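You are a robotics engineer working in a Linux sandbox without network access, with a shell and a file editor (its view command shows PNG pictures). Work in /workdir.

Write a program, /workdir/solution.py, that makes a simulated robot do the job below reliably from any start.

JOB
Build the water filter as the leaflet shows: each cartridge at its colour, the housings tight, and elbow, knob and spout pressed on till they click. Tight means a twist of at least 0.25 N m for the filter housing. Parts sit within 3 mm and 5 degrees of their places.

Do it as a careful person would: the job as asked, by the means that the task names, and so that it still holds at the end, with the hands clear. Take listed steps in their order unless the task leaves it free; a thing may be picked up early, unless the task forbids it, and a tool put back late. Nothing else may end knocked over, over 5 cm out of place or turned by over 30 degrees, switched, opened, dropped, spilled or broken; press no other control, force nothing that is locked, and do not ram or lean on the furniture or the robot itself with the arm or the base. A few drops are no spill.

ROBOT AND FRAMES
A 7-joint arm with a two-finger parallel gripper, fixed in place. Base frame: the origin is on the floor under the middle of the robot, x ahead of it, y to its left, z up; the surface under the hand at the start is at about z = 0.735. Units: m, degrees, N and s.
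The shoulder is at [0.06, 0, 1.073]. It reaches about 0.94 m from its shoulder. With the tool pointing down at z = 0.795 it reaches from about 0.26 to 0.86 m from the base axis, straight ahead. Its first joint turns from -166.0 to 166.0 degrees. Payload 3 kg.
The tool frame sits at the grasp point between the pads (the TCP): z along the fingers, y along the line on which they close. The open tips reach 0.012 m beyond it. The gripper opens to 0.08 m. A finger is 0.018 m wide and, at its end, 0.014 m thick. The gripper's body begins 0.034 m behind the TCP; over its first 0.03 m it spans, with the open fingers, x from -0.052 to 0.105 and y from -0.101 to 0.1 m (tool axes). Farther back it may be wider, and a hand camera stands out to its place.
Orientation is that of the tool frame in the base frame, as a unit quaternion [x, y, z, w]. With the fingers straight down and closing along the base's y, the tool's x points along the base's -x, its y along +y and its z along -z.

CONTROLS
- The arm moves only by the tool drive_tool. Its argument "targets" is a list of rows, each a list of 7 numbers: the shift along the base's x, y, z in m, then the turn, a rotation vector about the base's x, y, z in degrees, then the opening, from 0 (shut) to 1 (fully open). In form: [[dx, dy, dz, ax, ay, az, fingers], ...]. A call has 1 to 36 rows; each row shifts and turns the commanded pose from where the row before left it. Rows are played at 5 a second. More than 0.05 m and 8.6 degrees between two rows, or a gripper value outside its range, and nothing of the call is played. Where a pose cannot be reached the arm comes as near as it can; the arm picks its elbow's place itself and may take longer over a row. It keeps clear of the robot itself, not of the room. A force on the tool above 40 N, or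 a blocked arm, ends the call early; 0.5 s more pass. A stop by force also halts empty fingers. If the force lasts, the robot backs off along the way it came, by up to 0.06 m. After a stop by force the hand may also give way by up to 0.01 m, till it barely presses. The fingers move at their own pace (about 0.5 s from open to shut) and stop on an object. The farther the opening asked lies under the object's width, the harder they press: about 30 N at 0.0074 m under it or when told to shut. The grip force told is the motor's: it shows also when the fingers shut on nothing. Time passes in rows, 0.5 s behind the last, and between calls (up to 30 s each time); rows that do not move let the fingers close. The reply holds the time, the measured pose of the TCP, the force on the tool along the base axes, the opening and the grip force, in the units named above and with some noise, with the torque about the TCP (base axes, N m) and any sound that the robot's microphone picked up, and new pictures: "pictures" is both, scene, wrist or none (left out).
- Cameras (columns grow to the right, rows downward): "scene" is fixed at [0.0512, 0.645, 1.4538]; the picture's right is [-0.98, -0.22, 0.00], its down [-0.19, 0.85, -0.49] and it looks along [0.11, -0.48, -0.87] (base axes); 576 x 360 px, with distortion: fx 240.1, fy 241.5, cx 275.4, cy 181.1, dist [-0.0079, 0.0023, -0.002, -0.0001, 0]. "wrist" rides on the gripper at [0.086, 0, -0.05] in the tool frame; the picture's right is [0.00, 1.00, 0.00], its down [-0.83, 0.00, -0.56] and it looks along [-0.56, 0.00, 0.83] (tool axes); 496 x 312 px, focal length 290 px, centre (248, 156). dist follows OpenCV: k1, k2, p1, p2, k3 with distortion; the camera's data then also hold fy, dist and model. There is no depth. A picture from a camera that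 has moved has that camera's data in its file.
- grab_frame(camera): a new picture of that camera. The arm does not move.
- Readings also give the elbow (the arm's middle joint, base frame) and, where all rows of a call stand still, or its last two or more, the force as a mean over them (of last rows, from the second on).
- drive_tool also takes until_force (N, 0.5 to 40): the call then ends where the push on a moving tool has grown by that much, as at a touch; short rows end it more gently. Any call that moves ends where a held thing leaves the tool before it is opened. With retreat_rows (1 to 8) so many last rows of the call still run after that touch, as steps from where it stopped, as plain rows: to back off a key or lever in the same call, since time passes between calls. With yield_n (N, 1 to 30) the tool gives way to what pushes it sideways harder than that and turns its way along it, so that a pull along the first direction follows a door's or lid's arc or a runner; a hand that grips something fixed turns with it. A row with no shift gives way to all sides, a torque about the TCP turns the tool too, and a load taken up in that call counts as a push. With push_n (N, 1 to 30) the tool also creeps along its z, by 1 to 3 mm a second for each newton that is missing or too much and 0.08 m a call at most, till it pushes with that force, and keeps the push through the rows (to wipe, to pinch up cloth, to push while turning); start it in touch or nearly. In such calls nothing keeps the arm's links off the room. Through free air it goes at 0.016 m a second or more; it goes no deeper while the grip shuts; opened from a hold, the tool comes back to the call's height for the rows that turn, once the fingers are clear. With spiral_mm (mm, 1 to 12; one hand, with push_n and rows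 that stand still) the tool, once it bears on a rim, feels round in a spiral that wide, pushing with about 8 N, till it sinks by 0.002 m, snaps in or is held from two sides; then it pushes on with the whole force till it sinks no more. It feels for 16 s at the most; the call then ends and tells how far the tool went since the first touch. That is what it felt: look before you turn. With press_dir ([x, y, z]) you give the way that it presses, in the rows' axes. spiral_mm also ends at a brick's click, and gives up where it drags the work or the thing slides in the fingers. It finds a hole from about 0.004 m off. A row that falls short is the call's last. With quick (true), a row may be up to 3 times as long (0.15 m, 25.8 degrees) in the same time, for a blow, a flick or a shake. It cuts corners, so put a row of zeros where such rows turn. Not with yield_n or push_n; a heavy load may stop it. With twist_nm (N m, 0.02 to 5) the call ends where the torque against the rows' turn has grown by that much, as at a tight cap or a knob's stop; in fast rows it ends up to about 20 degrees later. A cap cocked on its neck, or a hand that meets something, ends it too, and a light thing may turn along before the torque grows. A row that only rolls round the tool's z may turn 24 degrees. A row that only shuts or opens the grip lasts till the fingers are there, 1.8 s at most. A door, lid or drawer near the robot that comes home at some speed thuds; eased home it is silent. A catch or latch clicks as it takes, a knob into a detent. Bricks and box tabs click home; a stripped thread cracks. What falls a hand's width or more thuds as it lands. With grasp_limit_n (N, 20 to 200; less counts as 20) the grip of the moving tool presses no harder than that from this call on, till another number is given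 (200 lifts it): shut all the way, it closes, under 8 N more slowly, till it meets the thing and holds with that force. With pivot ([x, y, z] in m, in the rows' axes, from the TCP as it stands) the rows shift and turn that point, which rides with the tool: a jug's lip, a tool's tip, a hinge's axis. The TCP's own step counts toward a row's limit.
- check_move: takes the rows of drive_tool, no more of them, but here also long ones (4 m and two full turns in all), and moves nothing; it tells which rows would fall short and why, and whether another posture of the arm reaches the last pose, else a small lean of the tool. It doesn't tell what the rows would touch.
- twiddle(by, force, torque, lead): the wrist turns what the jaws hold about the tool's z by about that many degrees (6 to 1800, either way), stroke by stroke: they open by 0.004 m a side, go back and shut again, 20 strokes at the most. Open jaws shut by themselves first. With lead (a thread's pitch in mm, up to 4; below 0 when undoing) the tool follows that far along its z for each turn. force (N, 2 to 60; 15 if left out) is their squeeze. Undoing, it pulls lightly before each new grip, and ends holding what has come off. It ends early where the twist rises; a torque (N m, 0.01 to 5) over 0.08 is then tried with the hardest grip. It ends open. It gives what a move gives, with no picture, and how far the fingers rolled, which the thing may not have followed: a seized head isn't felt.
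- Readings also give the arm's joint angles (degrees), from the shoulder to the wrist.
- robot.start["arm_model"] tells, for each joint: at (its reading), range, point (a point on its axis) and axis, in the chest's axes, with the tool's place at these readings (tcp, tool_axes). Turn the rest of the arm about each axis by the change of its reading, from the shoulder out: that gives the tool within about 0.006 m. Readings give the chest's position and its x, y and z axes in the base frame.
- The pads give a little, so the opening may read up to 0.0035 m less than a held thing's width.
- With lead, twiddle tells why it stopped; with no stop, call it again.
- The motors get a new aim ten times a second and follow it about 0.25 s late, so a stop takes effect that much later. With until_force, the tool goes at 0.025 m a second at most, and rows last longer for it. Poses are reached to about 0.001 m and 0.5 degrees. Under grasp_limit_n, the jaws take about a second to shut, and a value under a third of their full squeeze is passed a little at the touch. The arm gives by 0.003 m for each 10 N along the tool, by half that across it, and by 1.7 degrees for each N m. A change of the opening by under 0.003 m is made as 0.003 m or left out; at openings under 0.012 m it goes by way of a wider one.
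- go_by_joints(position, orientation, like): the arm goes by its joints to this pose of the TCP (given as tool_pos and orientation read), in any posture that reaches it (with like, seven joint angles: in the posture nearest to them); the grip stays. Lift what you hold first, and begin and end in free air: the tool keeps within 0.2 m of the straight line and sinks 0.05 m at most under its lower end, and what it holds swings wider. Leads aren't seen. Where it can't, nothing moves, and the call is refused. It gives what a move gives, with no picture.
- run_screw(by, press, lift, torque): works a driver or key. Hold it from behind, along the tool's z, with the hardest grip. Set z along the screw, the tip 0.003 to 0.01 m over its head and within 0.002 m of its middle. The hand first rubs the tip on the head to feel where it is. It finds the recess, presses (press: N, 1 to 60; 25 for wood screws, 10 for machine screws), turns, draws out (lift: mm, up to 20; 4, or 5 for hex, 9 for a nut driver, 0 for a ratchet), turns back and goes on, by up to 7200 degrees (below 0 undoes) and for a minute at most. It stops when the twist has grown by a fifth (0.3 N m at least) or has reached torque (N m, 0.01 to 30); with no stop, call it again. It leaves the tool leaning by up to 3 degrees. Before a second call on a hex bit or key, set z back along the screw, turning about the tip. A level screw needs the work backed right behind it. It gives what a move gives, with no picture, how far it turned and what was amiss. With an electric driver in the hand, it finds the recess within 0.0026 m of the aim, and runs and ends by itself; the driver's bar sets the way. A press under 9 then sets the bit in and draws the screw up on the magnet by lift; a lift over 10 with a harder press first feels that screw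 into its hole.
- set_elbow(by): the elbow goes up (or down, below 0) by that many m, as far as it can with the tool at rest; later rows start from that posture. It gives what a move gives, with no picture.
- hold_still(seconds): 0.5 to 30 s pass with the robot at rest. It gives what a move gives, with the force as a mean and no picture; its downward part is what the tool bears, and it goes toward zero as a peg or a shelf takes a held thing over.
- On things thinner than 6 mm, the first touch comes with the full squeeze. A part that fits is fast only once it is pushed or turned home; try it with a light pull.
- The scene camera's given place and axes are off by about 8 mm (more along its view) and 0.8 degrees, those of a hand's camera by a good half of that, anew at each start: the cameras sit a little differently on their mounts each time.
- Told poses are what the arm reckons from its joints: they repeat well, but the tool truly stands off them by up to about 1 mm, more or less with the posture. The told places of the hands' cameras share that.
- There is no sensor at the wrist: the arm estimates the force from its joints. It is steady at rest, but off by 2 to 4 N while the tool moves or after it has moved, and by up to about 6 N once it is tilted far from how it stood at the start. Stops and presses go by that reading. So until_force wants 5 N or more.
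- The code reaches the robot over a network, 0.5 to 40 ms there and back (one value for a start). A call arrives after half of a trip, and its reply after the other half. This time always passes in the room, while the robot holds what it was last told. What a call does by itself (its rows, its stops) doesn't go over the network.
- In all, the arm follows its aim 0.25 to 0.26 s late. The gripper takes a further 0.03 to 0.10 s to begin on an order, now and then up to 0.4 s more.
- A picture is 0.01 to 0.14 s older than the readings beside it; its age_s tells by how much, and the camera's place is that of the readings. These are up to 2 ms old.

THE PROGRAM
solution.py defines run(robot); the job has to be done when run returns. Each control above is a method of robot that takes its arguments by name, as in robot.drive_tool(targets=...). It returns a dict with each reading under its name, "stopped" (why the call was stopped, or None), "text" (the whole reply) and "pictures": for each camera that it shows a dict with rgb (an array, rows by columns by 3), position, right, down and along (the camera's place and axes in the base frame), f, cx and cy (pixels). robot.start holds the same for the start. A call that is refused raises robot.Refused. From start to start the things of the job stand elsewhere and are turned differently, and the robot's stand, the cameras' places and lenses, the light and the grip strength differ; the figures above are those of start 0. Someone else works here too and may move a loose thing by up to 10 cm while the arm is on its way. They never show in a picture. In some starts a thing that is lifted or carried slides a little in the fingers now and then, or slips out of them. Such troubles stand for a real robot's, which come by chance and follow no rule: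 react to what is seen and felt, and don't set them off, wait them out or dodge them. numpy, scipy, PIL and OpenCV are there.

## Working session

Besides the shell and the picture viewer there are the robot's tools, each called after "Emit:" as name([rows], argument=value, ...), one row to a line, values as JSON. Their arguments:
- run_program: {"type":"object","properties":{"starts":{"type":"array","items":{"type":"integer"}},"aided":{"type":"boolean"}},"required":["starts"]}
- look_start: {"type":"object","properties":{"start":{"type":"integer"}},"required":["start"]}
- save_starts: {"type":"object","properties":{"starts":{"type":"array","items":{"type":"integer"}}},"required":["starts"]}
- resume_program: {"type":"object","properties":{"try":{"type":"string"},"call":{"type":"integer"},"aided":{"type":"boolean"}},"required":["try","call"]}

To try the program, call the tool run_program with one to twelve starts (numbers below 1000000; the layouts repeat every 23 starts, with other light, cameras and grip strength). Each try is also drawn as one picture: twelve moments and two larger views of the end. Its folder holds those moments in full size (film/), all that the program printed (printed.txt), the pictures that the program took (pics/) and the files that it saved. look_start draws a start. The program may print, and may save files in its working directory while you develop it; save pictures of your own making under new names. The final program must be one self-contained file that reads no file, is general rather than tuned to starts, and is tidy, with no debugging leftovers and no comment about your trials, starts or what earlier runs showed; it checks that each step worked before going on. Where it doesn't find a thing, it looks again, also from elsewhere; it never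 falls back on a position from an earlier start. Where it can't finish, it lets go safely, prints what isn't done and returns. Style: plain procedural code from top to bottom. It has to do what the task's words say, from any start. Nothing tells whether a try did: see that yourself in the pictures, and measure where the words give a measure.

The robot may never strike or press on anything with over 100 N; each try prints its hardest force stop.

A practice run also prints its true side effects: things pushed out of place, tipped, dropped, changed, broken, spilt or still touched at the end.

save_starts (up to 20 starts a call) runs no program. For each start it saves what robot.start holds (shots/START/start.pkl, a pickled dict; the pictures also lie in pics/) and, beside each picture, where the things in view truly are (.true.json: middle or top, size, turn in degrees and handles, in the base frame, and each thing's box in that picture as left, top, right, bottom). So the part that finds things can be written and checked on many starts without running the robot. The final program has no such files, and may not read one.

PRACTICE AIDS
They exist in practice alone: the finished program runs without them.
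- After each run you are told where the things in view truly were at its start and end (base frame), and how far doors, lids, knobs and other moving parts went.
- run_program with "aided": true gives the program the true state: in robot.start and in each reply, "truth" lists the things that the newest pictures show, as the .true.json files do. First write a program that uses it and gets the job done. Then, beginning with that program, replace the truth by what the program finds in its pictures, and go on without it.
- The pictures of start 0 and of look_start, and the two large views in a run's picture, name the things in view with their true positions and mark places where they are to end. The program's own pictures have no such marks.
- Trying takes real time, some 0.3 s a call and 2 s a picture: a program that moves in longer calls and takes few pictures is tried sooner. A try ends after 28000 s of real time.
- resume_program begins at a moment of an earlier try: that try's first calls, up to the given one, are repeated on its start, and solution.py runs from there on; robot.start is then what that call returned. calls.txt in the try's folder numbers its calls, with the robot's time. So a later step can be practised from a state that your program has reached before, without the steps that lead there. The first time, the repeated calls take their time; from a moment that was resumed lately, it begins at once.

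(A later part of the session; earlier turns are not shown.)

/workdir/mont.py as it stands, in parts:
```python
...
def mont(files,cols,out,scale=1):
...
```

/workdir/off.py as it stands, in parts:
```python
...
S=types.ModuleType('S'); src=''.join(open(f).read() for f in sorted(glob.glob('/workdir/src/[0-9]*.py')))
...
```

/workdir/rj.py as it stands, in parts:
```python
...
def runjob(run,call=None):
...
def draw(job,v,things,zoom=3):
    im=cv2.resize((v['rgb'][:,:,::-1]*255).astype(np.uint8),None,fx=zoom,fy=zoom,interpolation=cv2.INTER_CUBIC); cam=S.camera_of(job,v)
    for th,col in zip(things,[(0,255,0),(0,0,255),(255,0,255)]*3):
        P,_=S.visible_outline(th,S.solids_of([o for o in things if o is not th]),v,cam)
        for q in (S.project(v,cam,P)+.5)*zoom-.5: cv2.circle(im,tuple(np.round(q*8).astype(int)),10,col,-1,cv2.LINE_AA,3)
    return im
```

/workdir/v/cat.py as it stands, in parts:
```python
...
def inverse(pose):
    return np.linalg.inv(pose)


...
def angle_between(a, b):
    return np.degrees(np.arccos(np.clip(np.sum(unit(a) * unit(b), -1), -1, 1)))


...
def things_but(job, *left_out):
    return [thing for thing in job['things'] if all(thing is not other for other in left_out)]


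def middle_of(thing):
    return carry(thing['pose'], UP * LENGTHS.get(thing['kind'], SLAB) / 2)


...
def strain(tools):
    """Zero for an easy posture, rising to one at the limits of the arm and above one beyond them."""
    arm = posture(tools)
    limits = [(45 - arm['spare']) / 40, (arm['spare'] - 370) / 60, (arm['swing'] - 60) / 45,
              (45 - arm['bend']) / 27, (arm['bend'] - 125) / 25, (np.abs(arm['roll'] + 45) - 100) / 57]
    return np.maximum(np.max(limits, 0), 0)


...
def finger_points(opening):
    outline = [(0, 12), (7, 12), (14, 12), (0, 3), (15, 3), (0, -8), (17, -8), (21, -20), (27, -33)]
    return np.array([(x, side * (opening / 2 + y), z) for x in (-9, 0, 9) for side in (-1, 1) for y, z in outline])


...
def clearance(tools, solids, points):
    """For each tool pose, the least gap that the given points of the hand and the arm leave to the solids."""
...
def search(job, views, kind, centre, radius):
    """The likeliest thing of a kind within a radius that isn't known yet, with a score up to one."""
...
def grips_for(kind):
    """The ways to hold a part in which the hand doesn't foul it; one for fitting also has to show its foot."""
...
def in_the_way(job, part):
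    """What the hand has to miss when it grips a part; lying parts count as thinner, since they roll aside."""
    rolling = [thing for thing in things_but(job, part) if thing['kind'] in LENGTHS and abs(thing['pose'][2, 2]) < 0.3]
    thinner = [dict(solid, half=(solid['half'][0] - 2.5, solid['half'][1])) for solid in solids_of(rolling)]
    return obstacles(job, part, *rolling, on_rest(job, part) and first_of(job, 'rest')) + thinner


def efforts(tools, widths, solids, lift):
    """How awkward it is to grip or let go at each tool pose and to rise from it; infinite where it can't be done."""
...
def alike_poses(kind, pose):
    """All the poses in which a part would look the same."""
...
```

```bash
cd /workdir && cat src/90_run.py src/dev.py build.sh; cat off.py rj.py see.py t3.py t_find.py t_plan.py ed.py
```

```text
# ---------------------------------------------------------------------------- the job

STEPS = ([('seal', x, 0) for x in BOSSES], [(kind, x, 0) for kind, x in zip(CARTRIDGES, BOSSES)],
         [('housing', x, 0) for x in BOSSES], [('elbow', -157, 0)], [('knob', 157, -27)], [('spout', 157, 24)])


def seat_of(task):
    kind, x, y = task
    return shift(x, y, SEAT_HEIGHTS[kind])


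def plan_task(job, task, part):
    heights, _, release = WAYS_DOWN[task[0]]
    return plan_move(job, part, job['base']['pose'] @ seat_of(task) @ shift(z=release), heights[0] - release)


def task_for(job, tasks, part):
    """The first of the tasks for a part's kind, unless the part already stands over the seat of another."""
    place = carry(inverse(job['base']['pose']), middle_of(part))[:2]
    return min((task for task in tasks if task[0] == part['kind']), key=lambda task: np.hypot(*(place - task[1:])) > 19)


def easiest(job, tasks):
    """Of the loose parts for some tasks, the one that is easiest to fit now."""
    def trouble(part):
        task = task_for(job, tasks, part)
        plan, way = plan_task(job, task, part), carry(job['base']['pose'], (*task[1:], 0)) - middle_of(part)
        return (plan['cost'] if plan else 100) + np.linalg.norm(way) / 100 + 50 * part['failures']
    return min((thing for thing in job['things'] if any(thing['kind'] == task[0] for task in tasks)), key=trouble)


def bring(job, plan, seat):
    """Carries out a plan, which leaves the hand empty; tells whether the part is then on its seat."""
    arrived = False
    if pick_up(job, plan):
        if plan['direct']:
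            arrived = insert(job, seat)
        else:
            put_down(job, plan['goal'])
    if arrived:
        let_go(job)
    elif job['held']:
        put_aside(job)
    return arrived


def install(job, tasks, part):
    """Finds a part, takes it to a seat by way of any stops that it needs, and checks it there; gives the task done."""
    kind = part['kind']
    for _ in range(8):
        if not locate(job, part):
            break
        task = task_for(job, tasks, part)
        seat = seat_of(task)
        if sits_on(part, job['base']['pose'] @ seat) and (part['fast'] or kind not in (*SNAPPING, 'housing')):
            return task
        if kind != 'housing' or not sits_on(part, job['base']['pose'] @ seat, 12):
            plan = plan_task(job, task, part)
            show_plan(job, task, part, plan)  # DEBUG
            if plan is None:
                break
            if not bring(job, plan, seat):
                continue
        firm = kind != 'housing' or screw_tight(job, part, seat)
        if inspect(job, part, seat) and firm:
            return task
        print('!! not well', kind, SPY.n, firm)  # DEBUG
    return None


def build(job):
    """Does the steps in their order, and strikes each task off when it is done."""
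    if not survey(job):
        return
    for tasks in job['steps']:
        failures = 0
        while tasks and failures < 4:
            part = easiest(job, tasks)
            task = install(job, tasks, part)
            if task:
                join_base(job, part, seat_of(task))
                tasks.remove(task)
            else:
                part['failures'] += 1
                failures += 1
        if tasks:
            return


def run(robot):
    job = {'robot': robot, 'reply': robot.start, 'opening': 80.0, 'held': None, 'sounds': '', 'mount': CAMERA_MOUNT,
           'things': [], 'steps': [list(step) for step in STEPS]}
    job['aim'] = home = tool_pose(job)
    try:
        build(job)
    except robot.Refused as refusal:
        print('The robot refused a move:', refusal)
        if job['held']:
            put_aside(job)
    set_opening(job, 80)
    travel(job, home)
    left = [task[0] for tasks in job['steps'] for task in tasks]
    print('Not done: ' + ', '.join(left) if left else 'The water filter is built.')
# ---- development hook
import pickle as _pickle, traceback as _tb, time as _time
_run = run
np.set_printoptions(precision=2, suppress=True, linewidth=200)
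class _Spy:
    def __init__(s, robot):
        s._r = robot; s.start = robot.start; s.Refused = robot.Refused; s.log = []; s.n = 0; s.truth = {}; s.last = robot.start; s.trace = open('trace.txt', 'w', buffering=1)
    def __getattr__(s, name):
        def call(**kw):
            r = getattr(s._r, name)(**kw); s.n += 1
            if 'tool_pos' in r: s.last = r
            if 'tool_pos' in r:
                rows = np.array(kw.get('targets', np.zeros((0, 7)))); tot = rows.sum(0)
                s.trace.write(f"{s.n} {len(rows)}r d{np.round(tot[:3]*1000,1)} a{np.round(tot[3:6],1)} o{rows[-1,6]*80 if len(rows) else 0:.0f} { {k:v for k,v in kw.items() if k!='targets'} or ''} -> p{np.round(np.array(r['tool_pos'])*1000,1)} q{np.round(r['joint angles']).astype(int)} f{r['contact_force']} w{r['gripper_width']*1000:.1f} g{r['gripper_force']} {(r['stopped'] or '')[:70]} {r.get('heard') or ''}\n")
            if r.get('stopped') and 'until_force' not in kw and 'twist_nm' not in kw: print(f'   [call {s.n} {name} stopped: {r["stopped"][:200]}]', s.last['tool_pos'], s.last['joint angles'])
            if r.get('heard'): print(f'   [call {s.n} heard {r["heard"]}]')
            if r.get('pictures'):
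                s.log.append(dict(call=s.n, t=s.last['t'], tool_pos=s.last['tool_pos'], orientation=s.last['orientation'], joints=s.last['joint angles'], width=s.last['gripper_width'], pictures=r['pictures'], truth=r.get('truth', [])))
            return r
        return call
def run(robot):
    global SPY
    SPY = _Spy(robot); t0 = _time.process_time()
    import contextlib
    with open('out.txt', 'w') as f, contextlib.redirect_stdout(f):
        try: _run(SPY) if not globals().get('RESUME') else _resume(SPY)
        except Exception: print('CRASH', _tb.format_exc())
    print(''.join(l[:420] for l in open('out.txt') if l.startswith(('CRASH', 'Not done', 'The water', '!!'))), end='')
    print('cpu', round(_time.process_time() - t0), 'calls', SPY.n, 'pictures', len(SPY.log), 't', SPY.last['t'])
    _pickle.dump(SPY.log, open('log.pkl', 'wb'))
_KIND={'filter base':'base','housing seal':'seal','sediment cartridge':'sediment','carbon cartridge':'carbon','mineral cartridge':'mineral','filter housing':'housing','spout':'spout','tap knob':'knob','inlet elbow':'elbow','seal rest':'rest','walnut pastry board':'board','spout stand':'stand'}
_MID={'base':(0,0,36),'seal':(0,0,3),'sediment':(0,0,49),'carbon':(0,0,49),'mineral':(0,0,49),'housing':(0,0,61),'spout':(0,-31,85.5),'knob':(0,0,9.5),'elbow':(-5.5,0,16)}
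def _err(th):
    T=[t for l in SPY.log[-3:] for t in l['truth'] if _KIND.get(t['name'])==th['kind']]
    if not T: return ''
    c=carry(th['pose'],_MID[th['kind']]); t=min(T[::-1],key=lambda t:np.linalg.norm(np.array(t['centre'])*1000-c))
    return f"err {c-np.array(t['centre'])*1000} yaw {wrap(heading(th['pose'][:3,0])-t['yaw']):.1f}"
def show_plan(job, task, part, plan):
    s=f"[{SPY.n} p{len(SPY.log)}] {task} at {middle_of(part).round()} {_err(part)} "
    if plan:
        g=inverse(plan['pose'])@plan['tool']
        s+=f"cost {plan['cost']:.1f} tilt {np.degrees(np.arctan2(g[2,0],-g[2,2])):.0f} h {g[2,3]:.0f} yaw {heading(g[:3,1])-90:.0f} "+('direct' if plan['direct'] else f"stop {plan['goal'][:3,3].round()} up {plan['goal'][2,2]:.2f}")
    print(s if plan else s+'NO PLAN')
    _pickle.dump({k:v for k,v in job.items() if k not in ('robot','reply','survey')},open(f'job{SPY.n}.pkl','wb'))
_HELD = []
def _held_err(job, views):
    part, tool = job['held'], views[-1]['tool']
    T = [t for t in SPY.log[-1]['truth'] if _KIND.get(t['name']) == part['kind'] and np.linalg.norm(np.array(t['centre']) * 1000 - tool[:3, 3]) < 110]
    _HELD.append(dict(kind=part['kind'], grip=job['grip'], n=len(views), pic=len(SPY.log) - 1, call=SPY.n)); _pickle.dump(_HELD, open('held.pkl', 'wb'))
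    if not T: return ''
    c = carry(part['pose'], _MID[part['kind']]); t = min(T, key=lambda t: np.linalg.norm(np.array(t['centre']) * 1000 - c))
    return f"ERR {(c - np.array(t['centre']) * 1000).round(1)} tilt {angle_between(part['pose'][:3, 2], UP):.0f}/{t['tilt']}"
def _resume(robot):
    global survey
    folder, call = RESUME; SPY.n = call
    state = _pickle.load(open(f'{folder}/job{call}.pkl', 'rb'))
    views = [read_picture(dict(l, gripper_width=l['width'])) for l in _pickle.load(open(state.get('source', folder) + '/log.pkl', 'rb'))[:12]]
    def survey(job):
        job.update(state, survey=views, source=state.get('source', folder)); return True
    _run(robot)
#!/bin/bash
cd /workdir
case $1 in
 final) cat src/[0-9]*.py | grep -v '# DEBUG' > solution.py;;
 dev) cat src/[0-9]*.py src/dev.py > solution.py;;
 resume) (cat src/[0-9]*.py src/dev.py; echo "RESUME = ('/workdir/runs/$2', $3)") > solution.py;;
 *) cat "$@" src/dev.py > solution.py;;
esac
python3 -m py_compile solution.py
import glob,pickle,os,types,numpy as np,cv2,time
np.set_printoptions(precision=2,suppress=True,linewidth=200)
S=types.ModuleType('S'); src=''.join(open(f).read() for f in sorted(glob.glob('/workdir/src/[0-9]*.py')))
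open('/workdir/v/cat.py','w').write(src); exec(compile(src,'/workdir/v/cat.py','exec'),S.__dict__)
SURV=sorted(glob.glob('/workdir/runs/01[56]_*'),key=lambda r:int(r.split('start')[1]))
def load(run):
    L=pickle.load(open(run+'/log.pkl','rb'))
    V=[]
    for l in L:
        v=S.read_picture(dict(l,gripper_width=l['width'])); v['log']=l; V.append(v)
    return V
def truths(V):
    T={}
    for v in V:
        for t in v['log']['truth']: T[(t['name'],tuple(t['centre']) if 'housing' in t['name'] else 0)]=t
    return list(T.values())
def job_of(run,V):
    f=run+'/mount.npy'; job={}
    if os.path.exists(f): job['mount']=np.load(f)
    else: S.calibrate(job,V[:12])
    return job

KIND={'filter base':'base','housing seal':'seal','sediment cartridge':'sediment','carbon cartridge':'carbon','mineral cartridge':'mineral','filter housing':'housing','spout':'spout','tap knob':'knob','inlet elbow':'elbow','seal rest':'rest','walnut pastry board':'board','spout stand':'stand'}
MID={'base':(0,0,36),'seal':(0,0,3),'sediment':(0,0,49),'carbon':(0,0,49),'mineral':(0,0,49),'housing':(0,0,61),'spout':(0,-31,85.5),'knob':(0,0,9.5),'elbow':(-5.5,0,16),'rest':(0,0,6),'board':(0,0,-6),'stand':(0,0,15)}
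def true_thing(t):
    k=KIND[t['name']]; R=S.turn(z=t['yaw'])@(S.turn(y=t['tilt']) if k!='spout' else S.turn(x=t['tilt']))
    return S.new_thing(k,S.shift(*np.array(t['centre'])*1000)@R@S.shift(*-np.array(MID[k])))
def true_things(V): return [true_thing(t) for t in truths(V) if t['name'] in KIND]
def centre(th): return S.carry(th['pose'],MID[th['kind']])
def overlay(job,v,things,zoom=2,crop=None):
    im=cv2.resize((v['rgb'][:,:,::-1]*255).astype(np.uint8),None,fx=zoom,fy=zoom,interpolation=cv2.INTER_CUBIC); cam=S.camera_of(job,v)
    for th in things:
        P,_=S.visible_outline(th,S.solids_of([o for o in job['things'] if o is not th and o['kind']!='board']),v,cam)
        for q in (S.project(v,cam,P)+.5)*zoom-.5: cv2.circle(im,tuple(np.round(q*8).astype(int)),7,(0,255,0),-1,cv2.LINE_AA,3)
    if crop:
        c=S.project(v,cam,centre(things[0]))*zoom; im=cv2.getRectSubPix(im,(crop,crop),tuple(c))
    return cv2.rotate(im,cv2.ROTATE_180)
from mont import mont
from off import *
def runjob(run,call=None):
    run='/workdir/runs/'+run; V=load(run)
    fs=sorted(glob.glob(run+'/job*.pkl'),key=lambda f:int(f.split('job')[-1][:-4]))
    def at(c):
        f=[f for f in fs if int(f.split('job')[-1][:-4])<=c][-1]; job=pickle.load(open(f,'rb'))
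        for t in job['things']:
            old=t['shape']; t['shape']=S.SHAPES[t['kind']]+[dict({'rounding':0},**p) for p in old[len(S.SHAPES[t['kind']]):]]
        job['survey']=V[:12]; return job
    return V,at
def crop(im,c,w,h): return cv2.getRectSubPix(im,(w,h),tuple(map(float,c)))
def draw(job,v,things,zoom=3):
    im=cv2.resize((v['rgb'][:,:,::-1]*255).astype(np.uint8),None,fx=zoom,fy=zoom,interpolation=cv2.INTER_CUBIC); cam=S.camera_of(job,v)
    for th,col in zip(things,[(0,255,0),(0,0,255),(255,0,255)]*3):
        P,_=S.visible_outline(th,S.solids_of([o for o in things if o is not th]),v,cam)
        for q in (S.project(v,cam,P)+.5)*zoom-.5: cv2.circle(im,tuple(np.round(q*8).astype(int)),10,col,-1,cv2.LINE_AA,3)
    return im
# see.py RUN cols scale idx...  (pictures by log index, rotated so fingers are on top)
import sys,pickle,cv2,numpy as np
from mont import mont
L=pickle.load(open('runs/'+sys.argv[1]+'/log.pkl','rb')); ims=[]
for k in map(int,sys.argv[4:]):
    im=np.ascontiguousarray(np.asarray(L[k]['pictures']['wrist']['rgb'])[:,:,::-1]); cv2.putText(im,f"{k} c{L[k]['call']}",(5,15),0,.5,(0,0,255),1); ims.append(im)
mont(ims,int(sys.argv[2]),'v/a.png',float(sys.argv[3]))
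from rj import *
V,at=runjob('022_start0')
for call,ks,rad in ((107,(16,17,18),35),(107,(19,20,21),220),(107,(22,23,24),45),(107,(46,47,48),45),(235,(67,68,69),35),(235,(70,71,72),220),(235,(73,74,75),45)):
    job=at(call); job['held']=None
    T=[t for k in ks for t in V[k]['log']['truth'] if t['name']=='housing seal' and t['centre'][2] in (0.769,0.797)]
    if not T: print('none',ks); continue
    t=T[-1]; c=np.array(t['centre'])*1000
    part=min([p for p in job['things'] if p['kind']=='seal'],key=lambda p:np.linalg.norm(S.middle_of(p)-c))
    o=dict(job,things=S.things_but(job,part)); t0=time.time()
    th=S.search(o,[V[k] for k in ks],'seal',c+[15,10,0],rad)
    print(ks,round(th['score'],2),S.middle_of(th)-c,np.degrees(np.arccos(th['pose'][2,2])).round(),t['tilt'],round(time.time()-t0,1))
    part.update(pose=th['pose'],misses=[]); pl=S.plan_task(job,('seal',0,0),part)
    if pl: g=S.inverse(pl['pose'])@pl['tool']; print('   plan',round(pl['cost'],1),np.degrees(np.arctan2(g[2,0],-g[2,2])).round(),g[:3,3],pl['direct'])
from off import *
import sys
def err(th,T):
    c=centre(th); t=min([t for t in T if t['kind']==th['kind']],key=lambda t:np.linalg.norm(centre(t)-c)); return c-centre(t),t
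def go(run):
    V=load(run); T=true_things(V); job={'mount':S.CAMERA_MOUNT,'things':[]}; t0=time.time()
    S.measure_light(job,V[:3]); base=S.search(job,V[:3],'base',np.array([500,100,0]),700)
    e,t=err(base,T); out=[f"{run[-7:]} w{job['warmth']:.2f} coarse {base['score']:.2f} {e} {S.wrap(S.heading(base['pose'][:,0])-S.heading(t['pose'][:,0])):.1f}"]
    S.measure_light(job,V); base=S.search(job,V,'base',base['pose'][:3,3],50); job['things'].append(base)
    fingers=dict(V[0],rgb=np.median([v['rgb'] for v in V],0).astype(np.float32))
    q=S.fit(job,V,[base],[10,10,5,.02,.02,3],(12,9,7,5,3,2,1.5),fingers=fingers)
    out.append(f"base {q[0]:.2f} {err(base,T)[0]}")
    c=base['pose'][:3,3]
    for kind in ('board','stand','rest','seal','seal','seal','housing','housing','housing','carbon','mineral','sediment','knob','elbow','spout'):
        if kind=='spout': th=S.search_spout(job,V,[t for t in job['things'] if t['kind']=='stand'][0])
        else: th=S.search(job,V,kind,c,130 if kind=='board' else 620)
        job['things'].append(th)
        if kind=='board':
            if S.carry(S.inverse(th['pose']),S.SHOULDER)[1]>0: th['pose']=th['pose']@S.turn(z=180)
            job['things'].append(S.new_thing('leaflet',th['pose']))
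        e,t=err(th,T); bad=np.linalg.norm(e)>3.5 or th['score']<.3 or abs(abs(th['pose'][2,2])-abs(t['pose'][2,2]))>.1
        out.append(f"{'**' if bad else ''}{kind[:3]} {th['score']:.2f} {np.linalg.norm(e):.1f}"+(f" {e}" if bad else '')+(f" y{S.wrap(S.heading(th['pose'][:,0])-S.heading(t['pose'][:,0])):.1f}" if kind in('elbow','spout') and th['pose'][2,2]>.9 else '')+(f" {th['pose'][2,:3]}" if kind=='elbow' and th['pose'][2,2]<.9 else ''))
    th=[t for t in job['things'] if t['kind'] in ('base','seal','knob')+S.CARTRIDGES and S.upright(t)]
    S.fit(job,V,th,[4,4,.3,.01,.01,3],(3,2,1.5),fingers=fingers); E=np.array([err(t,T)[0] for t in th]); out.append(f'joint {E.mean(0)} {E.std(0)}')
    ghosts=[S.search(job,V,k,c,620)['score'] for k in ('housing','sediment','elbow','seal')] if 'g' in sys.argv else []
    print('|'.join(out),np.array(ghosts),round(time.time()-t0),flush=True)
    pickle.dump(job['things'],open(run+'/things.pkl','wb')); np.save(run+'/mount2.npy',job['mount'])
    return job,V
if __name__=='__main__':
    for run in SURV:
        if len(sys.argv)>2 and run.split('start')[1] not in sys.argv[1:]: continue
        job,V=go(run)
    mont([overlay(job,V[k],job['things']) for k in (2,3,9,11)],2,'v/a.png')
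from off import *
import sys
ST=[('seal',(x,0,47),40) for x in S.BOSSES]+[(k,(x,0,52),32) for k,x in zip(S.CARTRIDGES,S.BOSSES)]+[('housing',(x,0,49),113) for x in S.BOSSES]+[('elbow',(-157,0,34),25),('knob',(157,-27,34),22),('spout',(157,24,34),30)]
def go(run):
    V=load(run); T=pickle.load(open(run+'/things.pkl','rb'))
    for t in T: t['shape']=S.SHAPES[t['kind']]
    job=dict(things=T,held=None,mount=np.load(run+'/mount2.npy'),survey=V,base=T[0]); S.measure_light(job,V)
    out=[]; t0=time.time(); done=[]
    todo=list(ST)
    while todo:
      for kind,p,rise in todo:
        seat=job['base']['pose']@S.shift(*p)
        c=[t for t in T if t['kind']==kind and not any(t is d for d in done)]
        plans=[(S.plan_move(job,t,seat,rise),t) for t in c]
        ok=[q for q in plans if q[0]]
        if ok or kind not in S.CARTRIDGES or sum(t[0] in S.CARTRIDGES for t in todo)==1: break
      todo.remove((kind,p,rise))
      if 1:
        part=min(ok,key=lambda q:q[0]['cost'])[1] if ok else c[0]
        o=kind[:3]
        for n in range(5):
            pl=S.plan_move(job,part,seat,rise) if n else [q[0] for q in plans if q[1] is part][0]
            if not pl: o+=' FAIL'; break
            g=S.inverse(pl['pose'])@pl['tool']; th=np.degrees(np.arctan2(-g[2,0]*-1,-g[2,2]))
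            o+=f" c{pl['cost']:.1f}(t{th:.0f},h{g[2,3]:.0f}"+(f",y{S.heading(g[:3,1])-90:.0f}" if kind in S.KEYED else '')+')'
            if pl['direct']: break
            part['pose']=pl['goal']
            if .9<part['pose'][2,2]<.99: part['pose']=S.shift(*part['pose'][:3,3]-[0,0,2.7])@S.turn(z=S.heading(part['pose'][:3,0])); o+='r'
            o+='>S' if S.upright(part) else '>L'
        part['pose']=seat@S.shift(z={'seal':-13,'housing':-9}.get(kind,0)); done.append(part); out.append(o)
    print(run[-7:],' | '.join(out),round(time.time()-t0),flush=True)
for run in SURV:
    if len(sys.argv)>1 and run.split('start')[1] not in sys.argv[1:]: continue
    go(run)
def sub(p,*pairs):
    s=open(p).read()
    for a,b in pairs:
        assert a in s,(p,a)
        s=s.replace(a,b)
    open(p,'w').write(s)
def cut(p,start,end,new):
    s=open(p).read(); a=s.index(start); b=s.index(end,a) if end else len(s); open(p,'w').write(s[:a]+new+s[b:])
```

```bash
cd /workdir && cat > t3.py <<'E'
from rj import *
V,at=runjob('022_start0')
call,ks,rad=107,(16,17,18),35
job=at(call); job['held']=None
T=[t for k in ks for t in V[k]['log']['truth'] if t['name']=='housing seal' and t['centre'][2] in (0.769,0.797)]
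t=T[-1]; c=np.array(t['centre'])*1000
part=min([p for p in job['things'] if p['kind']=='seal'],key=lambda p:np.linalg.norm(S.middle_of(p)-c))
o=dict(job,things=S.things_but(job,part))
th=S.search(o,[V[k] for k in ks],'seal',c+[15,10,0],rad)
part.update(pose=th['pose'],misses=[])
B=job['base']['pose']; print(S.inverse(B)@part['pose'], B)
grips=S.grips_for('seal'); poses=S.alike_poses('seal',part['pose']); tools=poses[:,None]@grips['pose']
solids=S.in_the_way(job,part)
flat=tools.reshape(-1,4,4)
tilt=S.angle_between(flat[:,:3,2],-S.UP); slope=np.abs(flat[:,2,1]); load=S.strain(flat)
ok=(tilt<95)&(slope<.5)&(load<.95); print(ok.sum())
f=S.clearance(flat[ok],solids,np.vstack([S.finger_points(62),S.finger_points(55)])); b=S.clearance(flat[ok],solids,S.BODY_POINTS)
print(np.sort(f)[-10:], np.sort(np.minimum(f-.7,b-3.5))[-10:])
pk=S.efforts(tools,grips['width'],solids,40); print(np.isfinite(pk).sum())
for i in np.argsort(-np.minimum(f-.7,b-3.5))[:6]:
    print(f[i],b[i],tilt[ok][i],slope[ok][i],(S.inverse(B)@flat[ok][i])[:3,2:].T)
mont([draw(job,V[k],[part],2) for k in ks],2,'v/a.png')
E
python3 t3.py; sed -i "s/job={'mount':S.CAMERA_MOUNT,'things':\[\]}/job={'mount':S.CAMERA_MOUNT,'things':[],'held':None}/" t_find.py; sed -i "s/for t in T: t\['shape'\]=S.SHAPES\[t\['kind'\]\]/for t in T: t['shape']=S.SHAPES[t['kind']]; t['misses']=[]/" t_plan.py
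```

```text
[[   0.63   -0.78    0.   -134.57]
 [   0.78    0.63    0.    -58.59]
 [  -0.      0.      1.     -0.12]
 [   0.      0.      0.      1.  ]] [[  0.71   0.71  -0.   651.19]
 [ -0.71   0.71   0.   494.61]
 [  0.     0.     1.   747.23]
 [  0.     0.     0.     1.  ]]
2050
[-3.15 -3.15 -2.92 -2.92 -1.92 -1.92 -1.79 -1.79 -1.68 -1.68] [-10.89 -10.77 -10.55 -10.49 -10.49 -10.22 -10.12 -10.12  -9.95  -9.33]
0
-8.502514 -5.8300705 15.000028224493354 6.834938838468628e-08 [[  -0.04   -0.26   -0.97]
 [-134.32  -57.06    8.68]]
-9.251694 -2.4372478 15.000027471876187 1.3206222620947846e-07 [[  -0.07   -0.25   -0.97]
 [-134.5   -58.34    3.85]]
-9.419403 -3.683916 20.00002822438039 6.834938838468637e-08 [[  -0.05   -0.34   -0.94]
 [-134.24  -56.57    8.52]]
-9.419403 -6.2532206 20.000028224380426 6.834938838468626e-08 [[  -0.05   -0.34   -0.94]
 [-134.24  -56.57    8.52]]
-9.524662 -4.8894634 15.000028224493354 6.834938838468628e-08 [[  -0.04   -0.26   -0.97]
 [-134.16  -56.04   12.54]]
-8.251389 -6.992491 15.000028224493354 6.834938838468638e-08 [[  -0.04   -0.26   -0.97]
 [-134.53  -58.34    3.85]]
```

View /workdir/v/a.png

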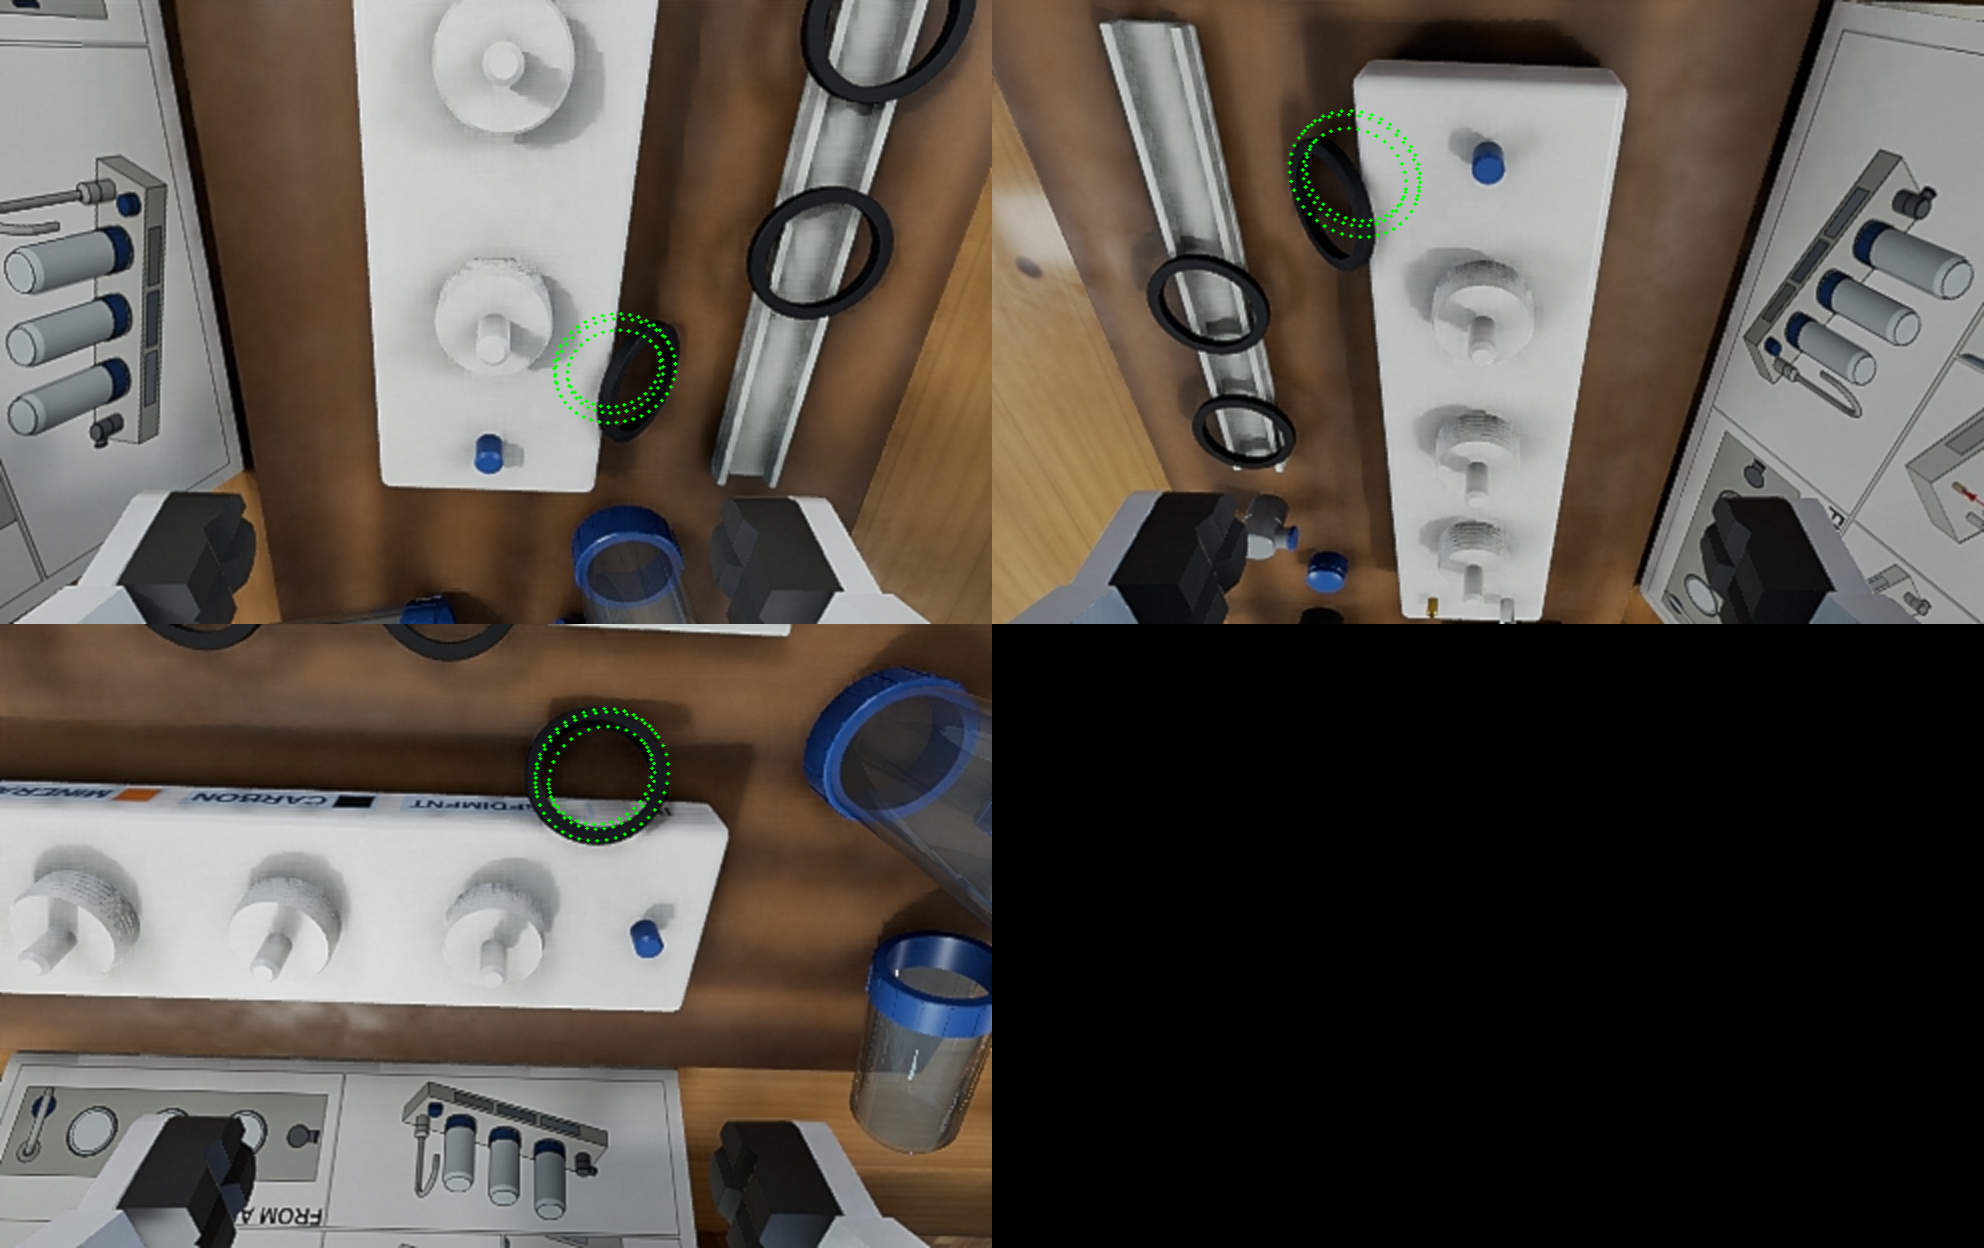

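```bash
cd /workdir && sed -i 's/call,ks,rad=107,(16,17,18),35/call,ks,rad=107,(22,23,24),45/' t3.py && python3 t3.py
```

```text
[[   0.15   -0.99    0.   -129.12]
 [   0.7     0.1    -0.71  -64.23]
 [   0.7     0.11    0.7    20.12]
 [   0.      0.      0.      1.  ]] [[  0.71   0.71  -0.   651.19]
 [ -0.71   0.71   0.   494.61]
 [  0.     0.     1.   747.23]
 [  0.     0.     0.     1.  ]]
554
[6.92 6.92 7.03 7.03 7.05 7.05 7.06 7.06 7.28 7.28] [-2.43 -2.21 -2.21 -1.85 -1.66 -1.65 -1.36 -1.36 -0.72 -0.72]
0
-0.01776886 3.1108177 15.078457208948617 0.1836117975322022 [[  -0.21   -0.15   -0.97]
 [-126.99  -64.84   31.89]]
-0.01776886 3.1633396 15.078457208948617 0.183611797532202 [[  -0.21   -0.15   -0.97]
 [-126.99  -64.84   31.89]]
-0.6607504 3.2069607 28.763850263822665 0.43186845158279474 [[   0.25    0.41   -0.88]
 [-131.65  -70.44   31.  ]]
-0.6607504 3.2069607 28.763850263822665 0.43186845158279474 [[   0.25    0.41   -0.88]
 [-131.65  -70.44   31.  ]]
-0.9545326 2.2198906 15.078457208948617 0.183611797532202 [[  -0.21   -0.15   -0.97]
 [-127.84  -65.44   28.02]]
-0.66934013 1.8433528 23.234076172841576 0.1836117975322022 [[  -0.23   -0.32   -0.92]
 [-126.78  -63.17   31.42]]
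```

```bash
cd /workdir && ./build.sh dev && (nohup python3 t_find.py > a.txt 2>&1 &)
```

```text
(no output)
```

Emit:
run_program(starts=[0,5], aided=true)

```text
start 0: the program ran to its end; ended at 1512 s after 695 calls; force stops 0; side effects: none; picture: runs/026_start0/film.png
truly, at the start (base frame, m): filter base middle [0.651, 0.495, 0.783], turned -45.0 degrees; housing seal middle [0.443, 0.511, 0.762], turned -45.0 degrees; sediment cartridge middle [0.898, 0.206, 0.784], turned -104.0 degrees; housing seal middle [0.506, 0.449, 0.762], turned -45.0 degrees; carbon cartridge middle [0.741, 0.231, 0.796], turned 53.0 degrees; housing seal middle [0.568, 0.387, 0.762], turned -45.0 degrees; mineral cartridge middle [0.697, 0.049, 0.751], turned 136.0 degrees; filter housing middle [0.479, 0.777, 0.774], turned 58.0 degrees; filter housing middle [0.421, 0.616, 0.808], turned -45.0 degrees; filter housing middle [0.343, 0.657, 0.774], turned -146.0 degrees; spout middle [0.841, 0.308, 0.845], turned -85.0 degrees; tap knob middle [0.694, 0.3, 0.756], turned 148.0 degrees; inlet elbow middle [0.63, 0.326, 0.763], turned -135.0 degrees; seal rest middle [0.506, 0.449, 0.753], turned -45.0 degrees
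truly, at the end (base frame, m): filter base middle [0.651, 0.495, 0.783], turned -45.0 degrees; housing seal middle [0.715, 0.431, 0.784], turned -8.0 degrees; sediment cartridge middle [0.587, 0.559, 0.848], turned -139.0 degrees; housing seal middle [0.588, 0.559, 0.784], turned -46.0 degrees; carbon cartridge middle [0.651, 0.494, 0.848], turned 69.0 degrees; housing seal middle [0.651, 0.494, 0.784], turned -52.0 degrees; mineral cartridge middle [0.715, 0.431, 0.848], turned 125.0 degrees; filter housing middle [0.715, 0.431, 0.848], turned 70.0 degrees; filter housing middle [0.588, 0.558, 0.848], turned -65.0 degrees; filter housing middle [0.651, 0.495, 0.848], turned 81.0 degrees; spout middle [0.757, 0.379, 0.867], turned -45.0 degrees; tap knob middle [0.743, 0.365, 0.791], turned 180.0 degrees; inlet elbow middle [0.536, 0.61, 0.797], turned -46.0 degrees; seal rest middle [0.508, 0.447, 0.753], turned -45.0 degrees
!! insert failed seal 119
!! dropped seal 119
!! line_up: not got there carbon 163
!! insert failed carbon 163
!! dropped carbon 163
!! line_up: not got there mineral 253
!! insert failed mineral 253
!! dropped mineral 253
!! dropped housing 400
The water filter is built.
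cpu 105 calls 695 pictures 179 t 1512.3

start 5: the program ran to its end; ended at 1467 s after 659 calls; force stops 1, the hardest at 40 N; side effects: none; picture: runs/026_start5/film.png
truly, at the start (base frame, m): filter base middle [0.651, 0.424, 0.783], turned -45.0 degrees; housing seal middle [0.443, 0.441, 0.762], turned -45.0 degrees; sediment cartridge middle [0.853, 0.126, 0.796], turned 138.0 degrees; housing seal middle [0.506, 0.378, 0.762], turned -45.0 degrees; carbon cartridge middle [0.681, 0.108, 0.796], turned -115.0 degrees; housing seal middle [0.568, 0.316, 0.762], turned -45.0 degrees; mineral cartridge middle [0.824, 0.044, 0.784], turned -85.0 degrees; filter housing middle [0.494, 0.658, 0.774], turned 100.0 degrees; filter housing middle [0.421, 0.545, 0.808], turned -45.0 degrees; filter housing middle [0.28, 0.517, 0.773], turned -112.0 degrees; spout middle [0.841, 0.237, 0.845], turned -85.0 degrees; tap knob middle [0.682, 0.216, 0.756], turned 148.0 degrees; inlet elbow middle [0.656, 0.271, 0.76], turned 54.0 degrees
truly, at the end (base frame, m): filter base middle [0.65, 0.423, 0.783], turned -45.0 degrees; housing seal middle [0.715, 0.36, 0.784], turned -82.0 degrees; sediment cartridge middle [0.587, 0.487, 0.848], turned -162.0 degrees; carbon cartridge middle [0.65, 0.424, 0.848], turned -90.0 degrees; mineral cartridge middle [0.715, 0.36, 0.848], turned -74.0 degrees; filter housing middle [0.714, 0.36, 0.848], turned 22.0 degrees; filter housing middle [0.587, 0.487, 0.848], turned -64.0 degrees; filter housing middle [0.65, 0.423, 0.848], turned -101.0 degrees; spout middle [0.756, 0.307, 0.867], turned -45.0 degrees; tap knob middle [0.742, 0.293, 0.791], turned 145.0 degrees; inlet elbow middle [0.535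, 0.538, 0.797], turned -46.0 degrees
!! dropped elbow 491
!! dropped elbow 520
The water filter is built.
cpu 116 calls 659 pictures 173 t 1467.3
```

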